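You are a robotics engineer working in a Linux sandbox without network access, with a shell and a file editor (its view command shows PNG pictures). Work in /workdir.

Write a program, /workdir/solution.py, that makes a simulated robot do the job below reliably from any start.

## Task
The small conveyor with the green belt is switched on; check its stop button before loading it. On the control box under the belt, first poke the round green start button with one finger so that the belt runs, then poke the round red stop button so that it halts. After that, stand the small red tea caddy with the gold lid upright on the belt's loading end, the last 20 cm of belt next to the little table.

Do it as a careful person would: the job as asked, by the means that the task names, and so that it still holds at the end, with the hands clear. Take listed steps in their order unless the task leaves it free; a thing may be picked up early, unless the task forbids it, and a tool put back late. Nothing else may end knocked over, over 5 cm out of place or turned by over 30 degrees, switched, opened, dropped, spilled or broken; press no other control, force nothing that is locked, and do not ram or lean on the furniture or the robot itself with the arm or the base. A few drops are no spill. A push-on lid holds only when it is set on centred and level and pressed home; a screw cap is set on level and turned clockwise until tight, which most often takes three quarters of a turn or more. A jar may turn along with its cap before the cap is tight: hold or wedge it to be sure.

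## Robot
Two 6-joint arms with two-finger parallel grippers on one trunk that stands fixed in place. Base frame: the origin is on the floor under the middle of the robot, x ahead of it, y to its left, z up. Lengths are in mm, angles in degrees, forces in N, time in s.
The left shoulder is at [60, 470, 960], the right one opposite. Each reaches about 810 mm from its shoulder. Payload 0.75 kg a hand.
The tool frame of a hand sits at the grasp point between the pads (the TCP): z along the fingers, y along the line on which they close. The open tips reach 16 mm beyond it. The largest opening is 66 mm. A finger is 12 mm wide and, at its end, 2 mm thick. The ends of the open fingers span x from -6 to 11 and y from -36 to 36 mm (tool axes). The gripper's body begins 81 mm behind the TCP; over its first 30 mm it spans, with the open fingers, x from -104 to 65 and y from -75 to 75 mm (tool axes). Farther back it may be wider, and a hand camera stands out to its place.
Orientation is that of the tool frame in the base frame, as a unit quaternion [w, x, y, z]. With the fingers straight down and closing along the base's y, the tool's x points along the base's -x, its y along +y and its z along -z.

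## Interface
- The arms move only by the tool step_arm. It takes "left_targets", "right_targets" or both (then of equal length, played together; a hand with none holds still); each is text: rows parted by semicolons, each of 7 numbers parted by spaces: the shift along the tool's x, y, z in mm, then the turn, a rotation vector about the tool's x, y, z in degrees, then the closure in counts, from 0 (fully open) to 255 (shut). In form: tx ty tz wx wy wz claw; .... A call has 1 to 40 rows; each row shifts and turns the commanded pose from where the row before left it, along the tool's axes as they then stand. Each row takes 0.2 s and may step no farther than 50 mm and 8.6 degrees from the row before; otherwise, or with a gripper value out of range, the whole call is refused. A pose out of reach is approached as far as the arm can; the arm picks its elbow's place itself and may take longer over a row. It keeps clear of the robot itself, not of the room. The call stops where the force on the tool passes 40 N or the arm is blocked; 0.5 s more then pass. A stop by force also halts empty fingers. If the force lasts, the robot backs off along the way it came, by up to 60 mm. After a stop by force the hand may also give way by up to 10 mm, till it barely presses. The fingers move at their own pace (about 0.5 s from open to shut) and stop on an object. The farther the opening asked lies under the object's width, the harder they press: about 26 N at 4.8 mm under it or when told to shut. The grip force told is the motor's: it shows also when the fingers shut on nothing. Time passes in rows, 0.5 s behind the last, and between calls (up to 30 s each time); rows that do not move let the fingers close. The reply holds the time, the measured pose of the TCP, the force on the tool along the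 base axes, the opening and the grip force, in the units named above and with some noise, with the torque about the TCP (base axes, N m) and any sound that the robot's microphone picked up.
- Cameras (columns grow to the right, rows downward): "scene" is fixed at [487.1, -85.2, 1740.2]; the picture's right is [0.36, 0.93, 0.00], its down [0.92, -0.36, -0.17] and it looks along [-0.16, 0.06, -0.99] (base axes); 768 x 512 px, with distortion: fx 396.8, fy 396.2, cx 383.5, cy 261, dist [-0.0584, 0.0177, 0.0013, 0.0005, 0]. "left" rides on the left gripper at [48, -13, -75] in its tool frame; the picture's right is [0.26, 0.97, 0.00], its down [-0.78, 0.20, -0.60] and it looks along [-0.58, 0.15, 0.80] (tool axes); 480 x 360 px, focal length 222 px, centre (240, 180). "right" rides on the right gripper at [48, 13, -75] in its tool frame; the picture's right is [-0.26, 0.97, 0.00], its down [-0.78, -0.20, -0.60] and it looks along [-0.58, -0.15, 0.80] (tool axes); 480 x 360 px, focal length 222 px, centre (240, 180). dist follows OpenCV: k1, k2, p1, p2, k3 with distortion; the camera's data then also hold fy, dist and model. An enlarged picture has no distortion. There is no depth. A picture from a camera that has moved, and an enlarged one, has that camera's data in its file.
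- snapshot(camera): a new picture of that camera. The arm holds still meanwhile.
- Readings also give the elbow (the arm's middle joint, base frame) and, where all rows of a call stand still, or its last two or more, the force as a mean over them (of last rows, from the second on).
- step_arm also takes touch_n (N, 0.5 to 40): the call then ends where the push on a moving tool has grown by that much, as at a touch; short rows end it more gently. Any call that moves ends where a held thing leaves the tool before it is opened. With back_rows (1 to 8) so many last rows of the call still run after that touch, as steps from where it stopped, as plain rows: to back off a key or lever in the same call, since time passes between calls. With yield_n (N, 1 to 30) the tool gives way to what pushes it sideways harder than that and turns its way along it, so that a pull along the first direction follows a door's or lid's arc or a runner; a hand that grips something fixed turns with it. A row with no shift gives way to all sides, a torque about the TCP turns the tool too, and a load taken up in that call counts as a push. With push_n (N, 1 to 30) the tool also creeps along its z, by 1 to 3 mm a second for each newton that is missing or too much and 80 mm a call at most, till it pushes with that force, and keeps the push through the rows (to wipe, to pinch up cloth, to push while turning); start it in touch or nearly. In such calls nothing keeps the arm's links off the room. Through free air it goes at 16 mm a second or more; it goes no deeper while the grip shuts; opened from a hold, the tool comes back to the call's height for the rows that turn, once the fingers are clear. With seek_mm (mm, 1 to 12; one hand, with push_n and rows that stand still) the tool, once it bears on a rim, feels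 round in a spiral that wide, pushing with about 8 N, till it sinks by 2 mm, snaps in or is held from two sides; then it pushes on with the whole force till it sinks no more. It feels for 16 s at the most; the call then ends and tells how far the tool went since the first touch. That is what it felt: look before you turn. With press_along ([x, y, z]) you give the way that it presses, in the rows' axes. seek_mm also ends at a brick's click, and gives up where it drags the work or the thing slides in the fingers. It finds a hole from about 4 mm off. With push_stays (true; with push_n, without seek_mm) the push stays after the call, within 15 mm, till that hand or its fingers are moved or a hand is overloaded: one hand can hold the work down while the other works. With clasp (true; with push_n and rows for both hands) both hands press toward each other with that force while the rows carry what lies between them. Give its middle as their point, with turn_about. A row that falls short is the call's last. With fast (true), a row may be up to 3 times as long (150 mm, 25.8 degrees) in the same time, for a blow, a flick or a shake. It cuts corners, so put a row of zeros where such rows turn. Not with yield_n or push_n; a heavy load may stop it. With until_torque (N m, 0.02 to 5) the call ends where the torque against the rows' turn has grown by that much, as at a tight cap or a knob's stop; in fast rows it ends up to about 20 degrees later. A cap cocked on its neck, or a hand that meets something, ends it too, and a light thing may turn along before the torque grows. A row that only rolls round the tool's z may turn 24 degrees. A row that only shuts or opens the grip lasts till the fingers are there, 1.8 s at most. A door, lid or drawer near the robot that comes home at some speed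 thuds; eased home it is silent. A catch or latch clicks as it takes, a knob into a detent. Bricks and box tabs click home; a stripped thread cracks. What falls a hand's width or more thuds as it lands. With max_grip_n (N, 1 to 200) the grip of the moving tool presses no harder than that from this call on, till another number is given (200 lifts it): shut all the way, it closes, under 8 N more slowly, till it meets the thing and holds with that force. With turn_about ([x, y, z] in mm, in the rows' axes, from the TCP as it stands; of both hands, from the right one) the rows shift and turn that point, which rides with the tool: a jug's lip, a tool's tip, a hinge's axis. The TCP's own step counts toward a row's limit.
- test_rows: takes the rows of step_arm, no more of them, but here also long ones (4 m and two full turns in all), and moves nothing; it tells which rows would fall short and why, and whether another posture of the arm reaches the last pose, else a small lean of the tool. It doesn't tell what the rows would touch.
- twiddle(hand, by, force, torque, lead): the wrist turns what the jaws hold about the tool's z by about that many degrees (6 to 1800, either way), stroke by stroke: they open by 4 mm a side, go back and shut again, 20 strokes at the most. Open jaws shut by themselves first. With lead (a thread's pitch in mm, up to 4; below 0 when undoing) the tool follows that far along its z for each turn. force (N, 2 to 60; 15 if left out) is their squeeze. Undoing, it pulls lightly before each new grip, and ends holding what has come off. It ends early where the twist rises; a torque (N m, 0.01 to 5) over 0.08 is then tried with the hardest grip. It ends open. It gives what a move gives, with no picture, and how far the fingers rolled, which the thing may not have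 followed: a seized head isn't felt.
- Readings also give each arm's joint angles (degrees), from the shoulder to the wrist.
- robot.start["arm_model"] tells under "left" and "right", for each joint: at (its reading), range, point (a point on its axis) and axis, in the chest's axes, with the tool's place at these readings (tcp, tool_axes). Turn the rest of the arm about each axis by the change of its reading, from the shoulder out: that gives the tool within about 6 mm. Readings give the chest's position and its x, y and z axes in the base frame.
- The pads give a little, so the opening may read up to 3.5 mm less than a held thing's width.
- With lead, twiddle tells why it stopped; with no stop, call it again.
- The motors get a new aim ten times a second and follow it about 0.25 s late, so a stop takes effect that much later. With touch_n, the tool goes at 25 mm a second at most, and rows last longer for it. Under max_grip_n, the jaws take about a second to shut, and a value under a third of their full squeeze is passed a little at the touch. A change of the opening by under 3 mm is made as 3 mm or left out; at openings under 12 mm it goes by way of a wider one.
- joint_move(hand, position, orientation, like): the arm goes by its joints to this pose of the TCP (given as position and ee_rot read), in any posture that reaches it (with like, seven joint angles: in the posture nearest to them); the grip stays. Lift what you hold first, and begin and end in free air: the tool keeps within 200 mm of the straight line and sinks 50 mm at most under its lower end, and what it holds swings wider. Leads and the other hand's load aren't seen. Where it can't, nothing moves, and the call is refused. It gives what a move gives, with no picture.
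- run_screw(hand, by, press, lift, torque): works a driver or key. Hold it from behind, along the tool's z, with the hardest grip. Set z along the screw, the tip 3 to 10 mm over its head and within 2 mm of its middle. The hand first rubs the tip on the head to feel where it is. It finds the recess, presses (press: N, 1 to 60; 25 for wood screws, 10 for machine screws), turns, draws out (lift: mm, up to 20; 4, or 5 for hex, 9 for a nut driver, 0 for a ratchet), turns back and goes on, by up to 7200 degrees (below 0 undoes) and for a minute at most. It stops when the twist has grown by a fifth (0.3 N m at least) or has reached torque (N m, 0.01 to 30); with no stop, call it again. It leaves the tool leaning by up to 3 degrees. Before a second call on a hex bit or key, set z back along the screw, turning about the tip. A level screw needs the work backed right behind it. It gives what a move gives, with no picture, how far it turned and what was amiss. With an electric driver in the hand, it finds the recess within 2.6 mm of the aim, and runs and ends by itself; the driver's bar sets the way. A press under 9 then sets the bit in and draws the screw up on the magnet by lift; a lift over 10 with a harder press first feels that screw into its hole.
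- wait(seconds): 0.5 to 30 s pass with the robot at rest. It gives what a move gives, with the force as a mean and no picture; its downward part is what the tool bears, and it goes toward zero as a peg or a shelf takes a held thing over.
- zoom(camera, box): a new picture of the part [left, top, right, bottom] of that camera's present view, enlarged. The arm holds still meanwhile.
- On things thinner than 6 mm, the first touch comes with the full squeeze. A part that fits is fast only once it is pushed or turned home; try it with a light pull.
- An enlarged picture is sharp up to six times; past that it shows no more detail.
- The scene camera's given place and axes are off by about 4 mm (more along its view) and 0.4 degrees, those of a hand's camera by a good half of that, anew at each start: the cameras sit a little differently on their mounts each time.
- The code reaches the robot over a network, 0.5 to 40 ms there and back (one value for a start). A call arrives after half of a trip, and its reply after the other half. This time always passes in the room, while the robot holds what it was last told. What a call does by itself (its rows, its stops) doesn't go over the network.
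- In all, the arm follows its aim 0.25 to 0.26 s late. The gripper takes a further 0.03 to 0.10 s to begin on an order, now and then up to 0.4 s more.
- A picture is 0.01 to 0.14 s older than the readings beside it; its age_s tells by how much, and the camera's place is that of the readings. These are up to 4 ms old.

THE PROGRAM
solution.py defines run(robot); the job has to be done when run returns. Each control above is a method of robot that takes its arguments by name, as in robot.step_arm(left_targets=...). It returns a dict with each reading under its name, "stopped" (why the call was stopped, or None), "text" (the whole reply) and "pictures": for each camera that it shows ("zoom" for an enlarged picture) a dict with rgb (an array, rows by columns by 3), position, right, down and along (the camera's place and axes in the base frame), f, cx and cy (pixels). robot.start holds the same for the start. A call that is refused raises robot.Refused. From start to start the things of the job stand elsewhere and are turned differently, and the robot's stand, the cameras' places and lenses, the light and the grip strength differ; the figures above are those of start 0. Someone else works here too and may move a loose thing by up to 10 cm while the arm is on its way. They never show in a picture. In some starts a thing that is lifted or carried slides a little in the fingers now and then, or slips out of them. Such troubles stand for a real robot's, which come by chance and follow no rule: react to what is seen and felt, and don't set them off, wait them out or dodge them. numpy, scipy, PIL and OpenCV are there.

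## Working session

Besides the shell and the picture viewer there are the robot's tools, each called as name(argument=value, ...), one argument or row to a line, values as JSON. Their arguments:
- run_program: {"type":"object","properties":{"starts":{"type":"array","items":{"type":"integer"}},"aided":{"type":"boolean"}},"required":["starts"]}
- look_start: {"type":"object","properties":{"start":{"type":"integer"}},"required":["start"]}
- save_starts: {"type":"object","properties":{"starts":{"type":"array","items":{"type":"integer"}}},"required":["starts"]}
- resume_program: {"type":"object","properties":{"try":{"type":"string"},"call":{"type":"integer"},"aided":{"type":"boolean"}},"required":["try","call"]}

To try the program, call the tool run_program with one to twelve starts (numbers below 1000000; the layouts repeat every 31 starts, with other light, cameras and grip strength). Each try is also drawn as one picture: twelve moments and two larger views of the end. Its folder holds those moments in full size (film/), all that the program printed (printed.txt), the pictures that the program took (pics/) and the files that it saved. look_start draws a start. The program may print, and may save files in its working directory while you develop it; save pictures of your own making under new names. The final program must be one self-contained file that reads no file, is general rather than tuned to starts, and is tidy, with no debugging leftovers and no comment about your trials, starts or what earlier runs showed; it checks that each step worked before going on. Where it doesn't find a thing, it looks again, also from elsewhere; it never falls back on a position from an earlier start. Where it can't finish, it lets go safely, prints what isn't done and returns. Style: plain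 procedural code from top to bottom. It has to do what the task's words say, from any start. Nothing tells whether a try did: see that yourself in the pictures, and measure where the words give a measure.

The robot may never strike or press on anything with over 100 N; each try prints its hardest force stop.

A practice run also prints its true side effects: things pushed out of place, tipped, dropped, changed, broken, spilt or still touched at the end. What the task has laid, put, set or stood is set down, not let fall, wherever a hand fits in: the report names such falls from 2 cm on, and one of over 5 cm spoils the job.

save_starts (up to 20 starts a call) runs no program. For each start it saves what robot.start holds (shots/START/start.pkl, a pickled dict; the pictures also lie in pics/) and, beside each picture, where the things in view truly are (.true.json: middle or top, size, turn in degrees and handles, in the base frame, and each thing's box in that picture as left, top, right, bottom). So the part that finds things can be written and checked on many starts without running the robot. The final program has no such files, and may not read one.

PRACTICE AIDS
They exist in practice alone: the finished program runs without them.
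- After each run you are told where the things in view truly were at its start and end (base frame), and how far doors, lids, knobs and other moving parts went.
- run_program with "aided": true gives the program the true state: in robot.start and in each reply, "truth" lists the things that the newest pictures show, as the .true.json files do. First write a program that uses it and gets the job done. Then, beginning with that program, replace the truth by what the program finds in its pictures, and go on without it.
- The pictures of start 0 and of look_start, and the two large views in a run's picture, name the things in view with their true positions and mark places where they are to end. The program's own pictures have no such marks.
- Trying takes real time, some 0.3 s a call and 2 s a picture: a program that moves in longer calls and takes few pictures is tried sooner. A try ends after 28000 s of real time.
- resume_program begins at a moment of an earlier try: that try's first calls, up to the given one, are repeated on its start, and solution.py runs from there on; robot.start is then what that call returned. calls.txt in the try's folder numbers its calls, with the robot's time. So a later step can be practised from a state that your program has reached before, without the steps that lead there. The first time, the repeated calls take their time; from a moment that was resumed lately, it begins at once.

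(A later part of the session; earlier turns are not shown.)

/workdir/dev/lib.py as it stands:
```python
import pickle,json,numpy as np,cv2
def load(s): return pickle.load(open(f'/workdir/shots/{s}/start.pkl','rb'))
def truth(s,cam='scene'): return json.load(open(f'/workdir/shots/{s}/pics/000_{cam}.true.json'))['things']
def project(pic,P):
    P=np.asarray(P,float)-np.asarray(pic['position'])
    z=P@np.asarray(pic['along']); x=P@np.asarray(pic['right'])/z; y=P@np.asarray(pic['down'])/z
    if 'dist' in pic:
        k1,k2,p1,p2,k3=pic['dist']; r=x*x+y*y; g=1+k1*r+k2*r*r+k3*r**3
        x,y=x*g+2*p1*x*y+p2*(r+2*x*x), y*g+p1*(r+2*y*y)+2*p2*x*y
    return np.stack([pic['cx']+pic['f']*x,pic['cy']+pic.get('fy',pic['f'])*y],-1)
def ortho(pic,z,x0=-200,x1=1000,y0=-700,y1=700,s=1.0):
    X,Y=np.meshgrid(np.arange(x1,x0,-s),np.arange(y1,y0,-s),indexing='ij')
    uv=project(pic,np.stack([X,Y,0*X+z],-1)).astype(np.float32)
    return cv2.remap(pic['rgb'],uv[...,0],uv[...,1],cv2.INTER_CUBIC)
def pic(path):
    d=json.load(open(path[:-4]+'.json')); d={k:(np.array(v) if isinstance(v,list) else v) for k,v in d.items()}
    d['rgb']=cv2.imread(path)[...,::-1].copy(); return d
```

```bash
cd /workdir && cat dev/kin.py | head -60; python3 - <<'E'
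import json,pickle,glob
t=json.load(open(glob.glob('shots/0/*scene*.true.json')[0] if glob.glob('shots/0/*scene*.true.json') else glob.glob('shots/0/pics/*scene*.true.json')[0]))
for x in (t if isinstance(t,list) else t.get('things',t)): print(x)
s=pickle.load(open('shots/0/start.pkl','rb'))
for j in s['arm_model']['right']['joints'] if 'joints' in s['arm_model']['right'] else [s['arm_model']['right']]: print(j)
E
sed 's/\[.stops so far[^]]*\]//; s/  */ /g' runs/010_start0/printed.txt | grep -n '' | sed -n '78,149p' | cut -c1-170
```

```text
import sys; sys.path.insert(0,'/workdir/dev')
from lib import *; from common import *
from scipy.optimize import least_squares
M=load(0)['arm_model']
def fk(h,q,full=False):
    m=M[h]; R=np.eye(3); t=np.zeros(3); pts=[]
    for i in range(7):
        a=np.array(m['axis'][i]); p=np.array(m['point'][i]); pts.append(R@p+t+[0,0,960])
        if not a.any(): continue
        Ri=Rot.from_rotvec(a/np.linalg.norm(a)*np.radians(q[i]-m['at'][i])).as_matrix()
        t=t+R@(p-Ri@p); R=R@Ri
    out=(R@np.array(m['tcp'])+t+[0,0,960], R@np.array(m['tool_axes']).T)
    return out+(pts,) if full else out
def ik(h,p,R,q0):
    def f(x):
        pp,RR=fk(h,np.insert(x,2,0)); return np.r_[pp-p,200*Rot.from_matrix(RR@R.T).as_rotvec()]
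    s=least_squares(f,np.delete(np.array(q0,float),2)); return np.insert(s.x,2,0), np.linalg.norm(s.fun)
if __name__=='__main__':
    print(fk('right',[59.7, 39.6, 0.0, 128.0, -129.4, 36.6, 165.6]), attitude(20,45))
    for b in ([413,-100],[413,-150],[413,-250],[463,-150],[463,-200]):
      for yaw,pitch in((30,45),(30,35),(20,40),(40,45)):
        R=attitude(yaw,pitch)
        for back,up in((70,30),(0,0)):
            p=np.array([b[0]-back,b[1],708+up])-R@[0,-25,16]
            q,e=ik('right',p,R,[50,30,0,130,0,-35,0]); pts=fk('right',q,True)[2]
            print(b,yaw,pitch,back,q,round(e,1),'elbow',pts[3],'wrist',pts[5])
{'name': 'date coder start button', 'centre': [418.0, -150.0, 708.0], 'handles': [[413.0, -150.0, 708.0]], 'moves': 'slides', 'axis': [1.0, 0.0, 0.0], 'now': -0.0, 'shut_open': [0.0, 5.0], 'box': [345, 309, 354, 315]}
{'name': 'date coder stop button', 'centre': [418.0, -200.0, 708.0], 'handles': [[413.0, -200.0, 708.0]], 'moves': 'slides', 'axis': [1.0, 0.0, 0.0], 'now': -0.0, 'shut_open': [0.0, 5.0], 'box': [326, 316, 336, 322]}
{'name': 'small tea caddy', 'centre': [381.0, 247.0, 818.0], 'size': [48.0, 48.0, 36.0], 'yaw': 142.0, 'tilt': 0, 'foot_top_z': [800.0, 836.0], 'box': [484, 223, 507, 246]}
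{'name': 'date coder infeed', 'top': [620.0, -120.0, 800.0], 'size': [200.0, 230.0], 'yaw': -90.0}
{'name': 'date coder power switch', 'centre': [413.0, -80.0, 700.0], 'handles': [[405.0, -80.0, 700.0]], 'moves': 'turns', 'axis': [1.0, 0.0, 0.0], 'pivot': [425.0, -80.0, 700.0], 'now': 90.0, 'shut_open': [0.0, 90.0], 'box': [366, 294, 381, 306]}
{'name': 'ink cartridge', 'centre': [430.0, -660.0, 832.0], 'size': [50.0, 40.0, 80.0], 'yaw': -90.0, 'tilt': 0, 'foot_top_z': [792.0, 872.0], 'box': [111, 386, 146, 413]}
{'name': 'packed tea box', 'centre': [680.0, 210.0, 830.0], 'size': [120.0, 80.0, 60.0], 'yaw': -177.0, 'tilt': 0, 'foot_top_z': [800.0, 860.0], 'box': [504, 328, 569, 395]}
{'at': [10.34, 7.58, 0.0, 89.35, 0.13, 83.83, 10.24], 'range': [[-175.0, 175.0], [-104.0, 70.0], [0.0, 0.0], [2.0, 178.0], [-175.0, 175.0], [-105.0, 126.0], [-175.0, 175.0]], 'point': [[60.0, -470.0, -48.1], [60.0, -470.0, 0.0], [60.0, -470.0, 0.0], [157.0, -452.3, 289.5], [352.3, -416.7, 265.4], [450.0, -398.8, 253.4], [448.6, -398.9, 148.6]], 'axis': [[0.0, 0.0, 1.0], [-0.1795, 0.9838, 0.0], [0.0, 0.0, 0.0], [-0.1795, 0.9838, 0.0], [0.9766, 0.1782, -0.1205], [-0.1792, 0.9838, 0.0022], [-0.0133, -0.0002, -0.9999]], 'slides': [False, False, False, False, False, False, False], 'tcp': [447.4, -398.9, 53.6], 'tool_axes': [[-0.9999, -0.0007, 0.0125], [-0.0007, 1.0, -0.0002], [-0.0125, -0.0002, -0.9999]]}
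78: lid [379.1 244.4 826.8] [ 0.2 -5.7 99.8] 0.19 whole ('[377.9 247. 826. ]', '[-8.6 11.8 98.9]', 0.42)
79: stage 75 miss [ 2.1 -15.4 -7.3] axis [-8.6 11.8 98.9]
80:t=59.1 l d=[ 2.1 -12.4 -10.4] p=[363.8 276.9 876.4] F=[-10.7 5.2 0.4] w=66.0 q=[ 24 3 0 128 28 36 -73] ['[381.0, 247.0, 818.0]0']
81:t=59.9 l d=[ 3.6 -3. 4. ] p=[368.2 274.1 880. ] F=[-9.7 5.7 -0.4] w=66.0 q=[ 24 3 0 127 27 37 -72] ['[381.0, 247.0, 818.0]0']
82: lid [379.3 243.3 829.7] [-0.5 -5. 99.9] 0.16 whole ('[378.6 244.8 829. ]', '[-7. 6.4 99.5]', 0.38)
83: stage 75 miss [ 2.8 -6.9 5.7] axis [-7. 6.4 99.5]
84:t=60.8 l d=[ 2. -7.1 6.1] p=[370.5 267.2 886.5] F=[-11.5 5.2 0. ] w=66.0 q=[ 26 4 0 124 21 39 -65] ['[381.0, 247.0, 818.0]0']
85: lid [380.7 244.6 829.8] [-1.8 -5.2 99.9] 0.17 whole ('[379.3 247.9 830. ]', '[-9.1 11.1 99. ]', 0.34)
86: stage 75 miss [-0.8 6.3 1. ] axis [-9.1 11.1 99. ]
87:t=61.7 l d=[-1.1 6. 0.6] p=[371.2 270.2 883.4] F=[ 9.9 -4.3 1. ] w=66.0 q=[ 24 4 0 125 25 38 -70] ['[381.0, 247.0, 818.0]0']
88:t=62.4 l d=[-1.8 3. 3.7] p=[369.5 273.8 883.2] F=[12. -6.9 -3.7] w=66.0 q=[ 24 3 0 126 26 38 -71] ['[381.0, 247.0, 818.0]0']
89: lid [379.1 244.3 829.4] [-0.5 -5.2 99.9] 0.18 whole ('[378.1 246.7 828.9]', '[-7.4 9.7 99.2]', 0.42)
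90: stage 75 miss [-0.1 -2.2 -1.6] axis [-7.4 9.7 99.2]
91:t=63.7 l d=[ 1.9 -11.1 -29.6] p=[373.1 263.1 865. ] F=[ 2.2 -0.6 7.7] w=66.0 q=[ 26 6 0 126 28 33 -73] ['[381.0, 247.0, 818.0]0']
92:t=64.4 l d=[ -1.7 -0.4 -11.4] p=[371.5 262. 854. ] F=[2.3 0.1 6.2] w=66.0 q=[ 26 8 0 127 30 31 -75] ['[381.0, 247.0, 818.0]0']
93: lid [378.2 240.9 830.3] [-0.7 -4.6 99.9] 0.16 whole ('[377.7 242. 829.6]', '[-5.2 4.8 99.7]', 0.33)
94: stage 42 miss [ 2.4 -9. 2.4] axis [-5.2 4.8 99.7]
95:t=65.2 l d=[ 2.3 -8.3 1.9] p=[369.9 256.3 851.6] F=[-9.7 6.4 1.9] w=66.0 q=[ 27 8 0 126 29 31 -73] ['[381.0, 247.0, 818.0]0']
96:t=66.0 l d=[ 3.9 -2.6 4.3] p=[374.2 253.4 855.8] F=[-11.6 5.8 0.1] w=66.0 q=[ 27 8 0 125 28 32 -72] ['[381.0, 247.0, 818.0]0']
97: lid [379.3 241.6 831.6] [-0.8 -4.9 99.9] 0.15 whole ('[378.5 242.9 831.1]', '[-6. 4.7 99.7]', 0.29)
98: stage 42 miss [0.6 0.9 2.1] axis [-6. 4.7 99.7]
99:t=67.2 l d=[ 2.8 -9.3 -38.4] p=[375.7 244.2 818.5] F=[-9.8 6.2 5.1] w=66.0 q=[ 28 15 0 125 33 26 -76] ['[381.0, 247.0, 818.0]0']
100: lid [378.2 238.4 831.6] [-0.5 -4.7 99.9] 0.23 whole ('[378. 238.4 831.5]', '[-2.5 -2.1 99.9]', 0.23)
101: stage 0 miss [ 1.3 -5.4 1.1] axis [-2.5 -2.1 99.9]
102:GRASP left tcp-scene [ 1.3 3. -4.5]
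103:t=69.2 l d=[0. 0. 0.] p=[376.1 243.5 818.3] F=[-8.8 5.9 4.2] w=46.5 q=[ 28 15 0 125 33 26 -76] ['[382.0, 247.0, 818.0]1']
104:t=70.1 l d=[ 0. 0. 25.] p=[373. 246.1 830.1] F=[ -1.7 1.1 -10.5] w=46.5 q=[ 28 13 0 124 29 30 -71] ['[378.0, 249.0, 830.0]1']
105:t=70.8 l d=[ 3.1 -2.6 13.2] p=[376.5 243.8 842.6] F=[ -1.2 1.4 -10.1] w=46.5 q=[ 28 12 0 123 27 32 -69] ['[382.0, 246.0, 843.0]1']
106: lid [381.1 237.6 856.9] [ 1.1 -5.1 99.9] 0.44 whole ('[380.4 237.7 857. ]', '[-1.5 -5.6 99.8]', 0.19)
107:t=72.5 l d=[ -44.8 -103.5 0.7] p=[335.5 140. 856.3] F=[-9.9 8.9 2.4] w=46.0 q=[ 44 15 0 115 24 34 -66] ['[340.0, 142.0, 856.0]2']
108:t=73.2 l d=[ -3.8 0.3 -13. ] p=[335.7 136.6 848.2] F=[ 3. -1.8 5.2] w=46.0 q=[ 44 17 0 115 26 32 -67] ['[341.0, 139.0, 848.0]3']
109:t=74.0 l d=[-4. 3.7 -4.9] p=[330.6 140.3 841.3] F=[ 3.5 -3. 5. ] w=46.0 q=[ 44 17 0 116 27 31 -68] ['[336.0, 142.0, 841.0]2']
110: lid [332.7 133.6 855.4] [-3.5 -1.8 99.9] 0.47 whole ('[332. 134.2 855.4]', '[-6.5 -0.9 99.8]', 0.17)
111:t=74.8 l d=[ 1.1 -0. -5. ] p=[331.2 139.6 837.5] F=[ 0.2 -1.1 6.2] w=46.0 q=[ 44 17 0 116 27 30 -69] ['[337.0, 142.0, 837.0]3']
112:t=75.9 l d=[ 0. 0. -3.] p=[331.3 139.1 835.1] F=[ 2.6 -1.9 6. ] w=46.0 q=[ 44 18 0 116 28 30 -69] ['[337.0, 142.0, 835.0]3']
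113: bearing 6.03
114:t=77.1 l d=[-0.1 0.5 -3. ] p=[330.5 139.7 831.8] F=[ 2.1 -2. 6.2] w=45.5 q=[ 44 18 0 117 28 30 -70] ['[337.0, 142.0, 830.0]3']
115: bearing 6.16
116:t=78.2 l d=[ 0.7 -0.1 -3. ] p=[330.6 139.7 828.8] F=[-0. -0.1 5.8] w=45.5 q=[ 44 18 0 117 29 29 -70] ['[336.0, 142.0, 827.0]3']
117: bearing 5.77
118:t=79.3 l d=[ 0.6 -0.1 -3. ] p=[330.8 139.6 825.1] F=[-0.8 0.4 6.1] w=45.5 q=[ 44 19 0 117 29 29 -71] ['[337.0, 142.0, 823.0]3']
119: bearing 6.06
120:t=80.5 l d=[ 0.4 0. -3. ] p=[331.1 139.5 822.2] F=[-0.9 0.6 5.6] w=45.5 q=[ 44 20 0 117 30 28 -72] ['[337.0, 142.0, 820.0]3']
121: bearing 5.56
122:t=81.6 l d=[ 0.1 0.1 -3. ] p=[331.7 139.1 820.8] F=[-2.1 1.6 8.7] w=45.5 q=[ 44 20 0 117 30 28 -72] ['[338.0, 142.0, 819.0]3']
123: bearing 8.74
124:t=82.7 l d=[-0.5 0.5 -3. ] p=[332.6 138.1 820.9] F=[-2.1 2.9 13.6] w=45.5 q=[ 44 20 0 117 31 28 -72] ['[339.0, 141.0, 819.0]3']
125: bearing 13.56
126:t=84.1 l d=[0. 0. 0.] p=[332.4 139.4 817.4] F=[0.2 1.3 8.5] w=65.8 q=[ 44 20 0 117 30 28 -72] ['[338.0, 141.0, 818.0]0']
127:t=85.4 l d=[-1.8 11.5 42.6] p=[327.7 152.5 845.8] F=[ 9.5 -10. -6.9] w=66.0 q=[ 43 15 0 118 25 33 -68] ['[338.0, 141.0, 818.0]0']
128:t=86.5 l d=[-2.2 18.3 96.5] p=[323.4 173.5 938.6] F=[-1. 0. -9.] w=66.0 q=[ 41 2 0 114 19 50 -61] ['[338.0, 141.0, 818.0]0']
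129:t=89.9 l d=[-33.4 346.5 91.4] p=[ 290.6 517.8 1036. ] F=[-8.9 -2. -7.6] w=66.0 q=[-14 -27 0 120 3 81 -15] ['[338.0, 141.0, 818.0]0']
130:lids [array([434. , 451.5, 836. ]), array([333., 137., 836.])] [np.float64(-404.5716266605106), np.float64(155.09989689647696)]
131:plan right [333. 137. 836.] [616.8 -99.9 836. ] [np.float64(80.78403020688786), np.float64(48.61291151117514)] 58.99999999999999
132:t=93.9 r d=[ 32.5 570.7 -51.2] p=[321.2 64.9 969. ] F=[-10.4 -18.1 -4.1] w=66.0 q=[ 61 31 0 68 12 54 -25] ['[338.0, 141.0, 818.0]0']
133:t=94.7 r d=[ 1.1 6. -34.6] p=[323.8 75.2 941.4] F=[3.4 3.2 7.5] w=66.0 q=[ 61 34 0 68 13 50 -26] ['[338.0, 141.0, 818.0]0']
134:t=95.4 r d=[-1.5 -4.3 -7. ] p=[321.3 71.4 927.1] F=[3.8 9.3 4.8] w=66.0 q=[ 61 34 0 71 14 48 -26] ['[338.0, 141.0, 818.0]0']
135: lid [336. 143.3 843. ] [ 9.3 -3.8 99.5] 0.21 whole ('[335.8 142.6 840.6]', '[ 4.1 -23.1 97.2]', 0.64)
136:t=96.8 r d=[ 12.2 11.3 -48.6] p=[332. 83.1 885.9] F=[2.7 3.8 5.9] w=66.0 q=[ 58 36 0 82 44 29 -56] ['[390.0, 168.0, 818.0]0']
137:t=97.6 r d=[ 1.5 -0.4 -7.4] p=[333.5 83.6 877.9] F=[2.9 3.2 6.4] w=66.0 q=[ 57 37 0 82 46 28 -58] ['[390.0, 168.0, 818.0]0']
138: lid [435.2 236.4 822.6] [ 8.2 -22.9 97. ] 0.57 whole ('[420.2 210.6 825.5]', '[-12.2 -39.4 91.1]', 0.78)
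139: stage 75 miss [ 70.3 56.6 -57.7] axis [-12.2 -39.4 91.1]
140:t=98.8 r d=[0. 0. 0.] p=[333.4 83.1 877.2] F=[1.5 3.1 5.7] w=66.0 q=[ 57 37 0 82 46 28 -58] ['[390.0, 168.0, 818.0]0']
141:t=100.2 r d=[ -1.4 -21. 36.3] p=[331.9 61.4 889. ] F=[11.4 16.7 -5.9] w=66.0 q=[ 56 33 0 86 44 30 -56] ['[390.0, 168.0, 818.0]0']
142:t=101.3 r d=[ -1.9 -34. 86.6] p=[331.2 29.6 976.7] F=[ 8.8 11.8 -4.2] w=66.0 q=[ 54 21 0 87 36 39 -47] ['[390.0, 168.0, 818.0]0']
143:t=104.6 r d=[ -41.2 -529.6 53.3] p=[ 290.6 -497.6 1051.7] F=[ -8.2 1.7 -10. ] w=66.0 q=[ -8 -27 0 117 1 85 -8] ['[390.0, 168.0, 818.0]0']
144:lids [array([385.4, 162.6, 836. ]), array([434. , 451.4, 836. ])] [np.float64(151.40026360064695), np.float64(-404.7364113603218)]
145:plan right [385.4 162.6 836. ] [ 648. -100. 836.] [np.float64(62.77938587973771), np.float64(32.18022483660433)] 45.0
146:t=108.8 r d=[ 52.8 578.5 -96.8] p=[344.3 71.7 950.8] F=[ -7.9 -17.7 0.1] w=66.0 q=[62 28 0 82 1 27 -1] ['[390.0, 168.0, 818.0]0']
147:t=109.5 r d=[ -0.9 9.2 -35.9] p=[344.3 83.2 920.8] F=[ 0.7 -2.8 4.6] w=66.0 q=[63 32 0 82 0 22 0] ['[390.0, 168.0, 818.0]0']
148: lid [401.7 163.9 834.3] [ 8.7 -3.4 99.6] 0.18 whole ('[403.2 165.8 831.8]', '[ 3.5 -13.5 99. ]', 0.54)
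149:t=111.2 r d=[ 37.9 22.8 -57.2] p=[375.8 105.3 856.2] F=[-10.4 -13.5 6.6] w=66.0 q=[ 59 43 0 78 37 11 -35] ['[390.0, 168.0, 818.0]0']
```

```bash
cd /workdir && ls runs/010_start0/pics | grep png | tr '\n' ' '; cat dev/sheet.py
```

```text
000_left.png 000_right.png 000_scene.png 003_scene.png 006_right.png 009_right.png 012_right.png 015_right.png 032_right.png 036_right.png 039_right.png 043_right.png 056_right.png 059_right.png 063_scene.png 064_zoom.png 065_zoom.png 069_left.png 072_left.png 075_left.png 077_left.png 080_left.png 084_left.png 087_left.png 089_left.png 094_left.png 098_left.png 114_scene.png 115_zoom.png 116_zoom.png 121_right.png 124_right.png 130_scene.png 131_zoom.png 132_zoom.png 135_right.png 139_right.png 141_right.png 145_right.png 152_right.png 155_right.png 160_right.png 166_right.png 178_scene.png 179_zoom.png 180_zoom.png 183_right.png 185_right.png 187_right.png 192_right.png 196_right.png 199_right.png 206_scene.png 207_zoom.png 208_zoom.png 211_right.png 213_right.png 215_right.png 220_right.png 226_right.png 230_right.png 235_right.png 241_right.png 247_scene.png 248_zoom.png 249_zoom.png 253_right.png 255_right.png 257_right.png 259_right.png 262_right.png import sys,cv2,numpy as np,os
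out=sys.argv[1]; n=int(sys.argv[2]); W=int(sys.argv[3]); ims=[]
for f in sys.argv[4:]:
    im=cv2.imread(f); H=W*3//4
    k=min(W/im.shape[1],H/im.shape[0]); im=cv2.resize(im,None,fx=k,fy=k,interpolation=cv2.INTER_AREA if k<1 else cv2.INTER_CUBIC)
    c=np.zeros((H,W,3),np.uint8); c[:im.shape[0],:im.shape[1]]=im[:H,:W]
    lab=f.split('/'); lab=(lab[-3][-9:]+' ' if len(lab)>2 else '')+lab[-1][:-4]
    cv2.putText(c,lab,(4,16),0,0.5,(0,255,255),1); ims.append(c)
while len(ims)%n: ims.append(ims[0]*0)
cv2.imwrite(out,np.vstack([np.hstack(ims[i:i+n]) for i in range(0,len(ims),n)]))
```

```bash
cd /workdir && p=runs/010_start0/pics; python3 dev/sheet.py /tmp/a.png 3 480 $p/121_right.png $p/124_right.png $p/135_right.png $p/160_right.png $p/166_right.png $p/262_right.png $p/069_left.png $p/089_left.png $p/098_left.png
```

```text
(no output)
```

View /tmp/a.png

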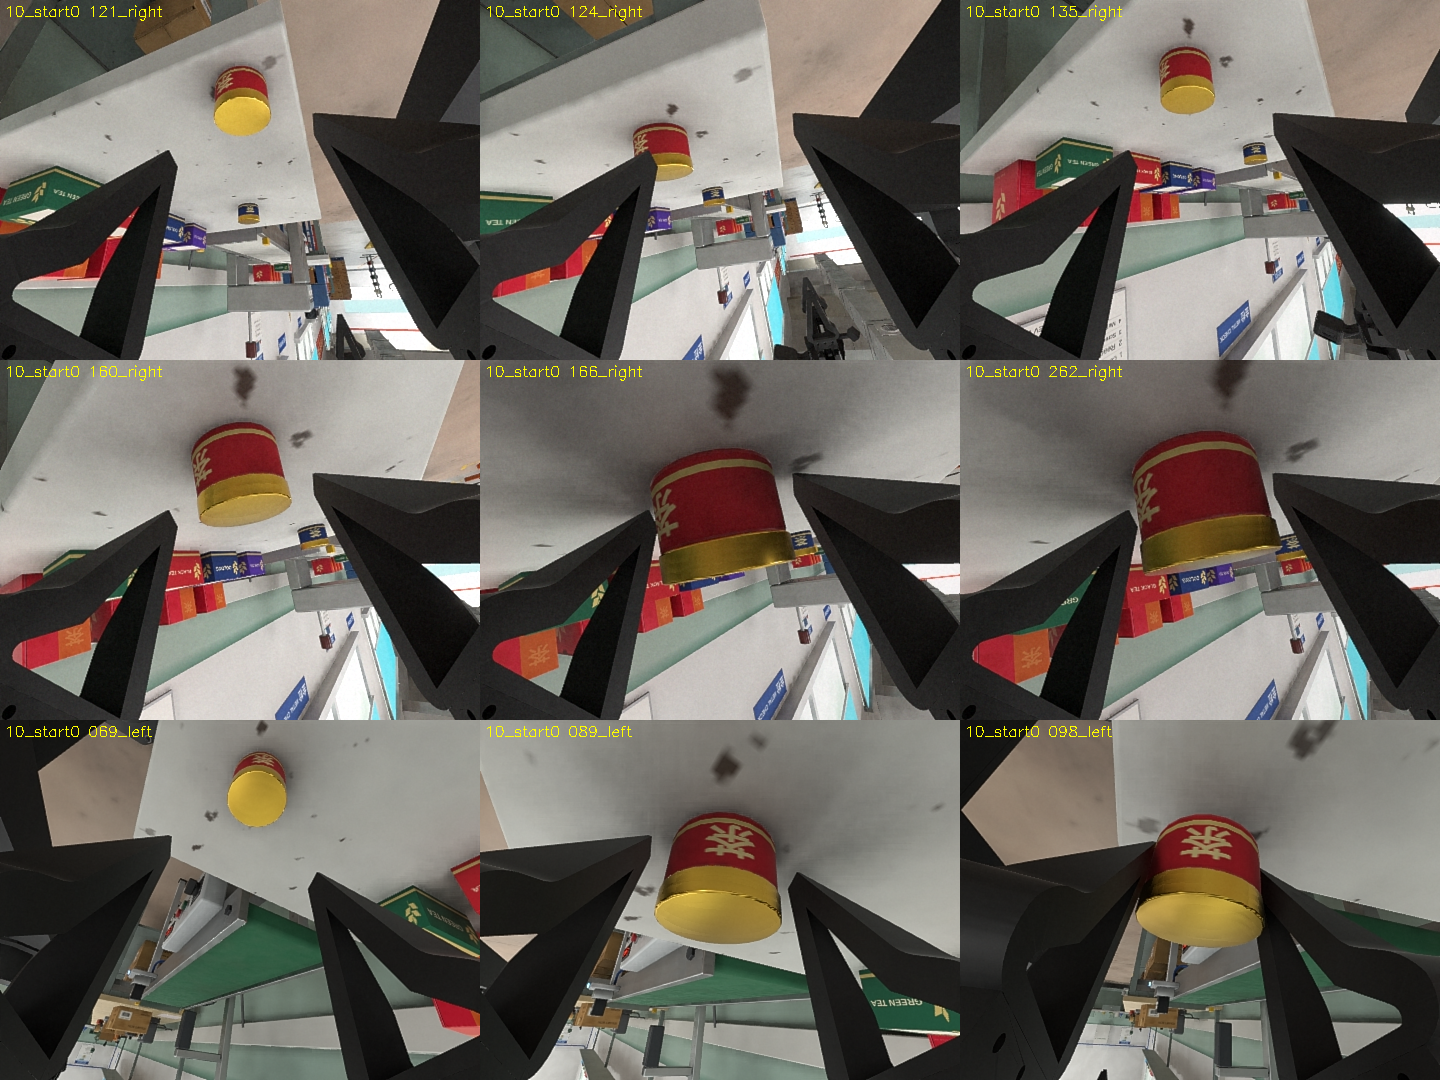

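View /workdir/runs/010_start0/film.png

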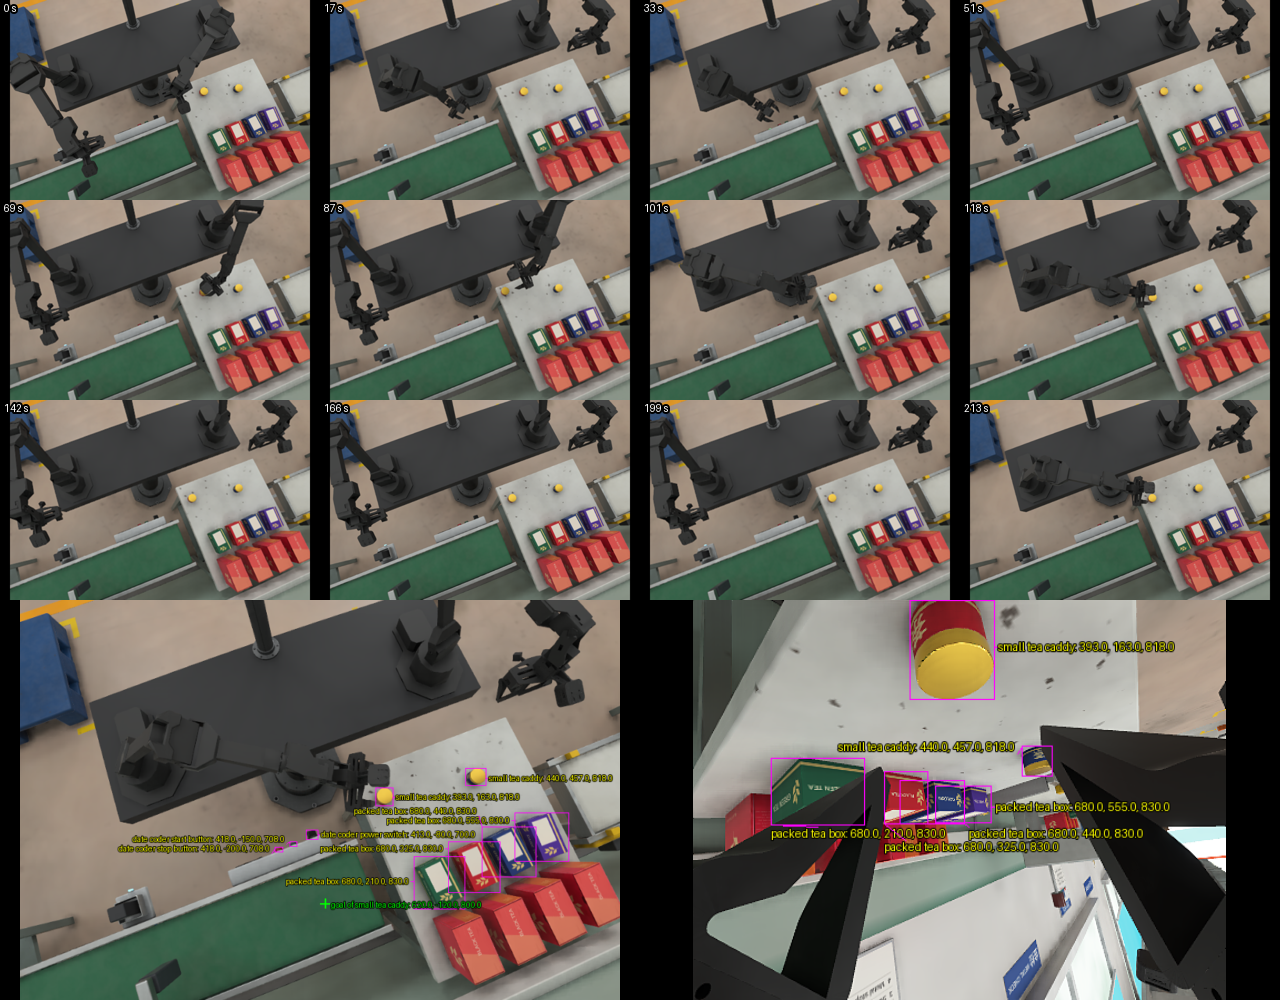

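```bash
cd /workdir && python3 - <<'E'
import cv2,numpy as np
p='runs/010_start0/pics/'
a=cv2.imread(p+'069_left.png')[170:320,90:330]; b=cv2.imread(p+'089_left.png')[190:340,110:350]
c=cv2.imread(p+'006_right.png'); d=cv2.imread(p+'098_left.png')[160:310,240:480]
a,b,d=[cv2.resize(x,None,fx=3,fy=3,interpolation=cv2.INTER_CUBIC) for x in (a,b,d)]
c=cv2.resize(c,(720,450))
cv2.imwrite('/tmp/a.png',np.vstack([np.hstack([a,b]),np.hstack([c,d])]))
E
```

```text
(no output)
```

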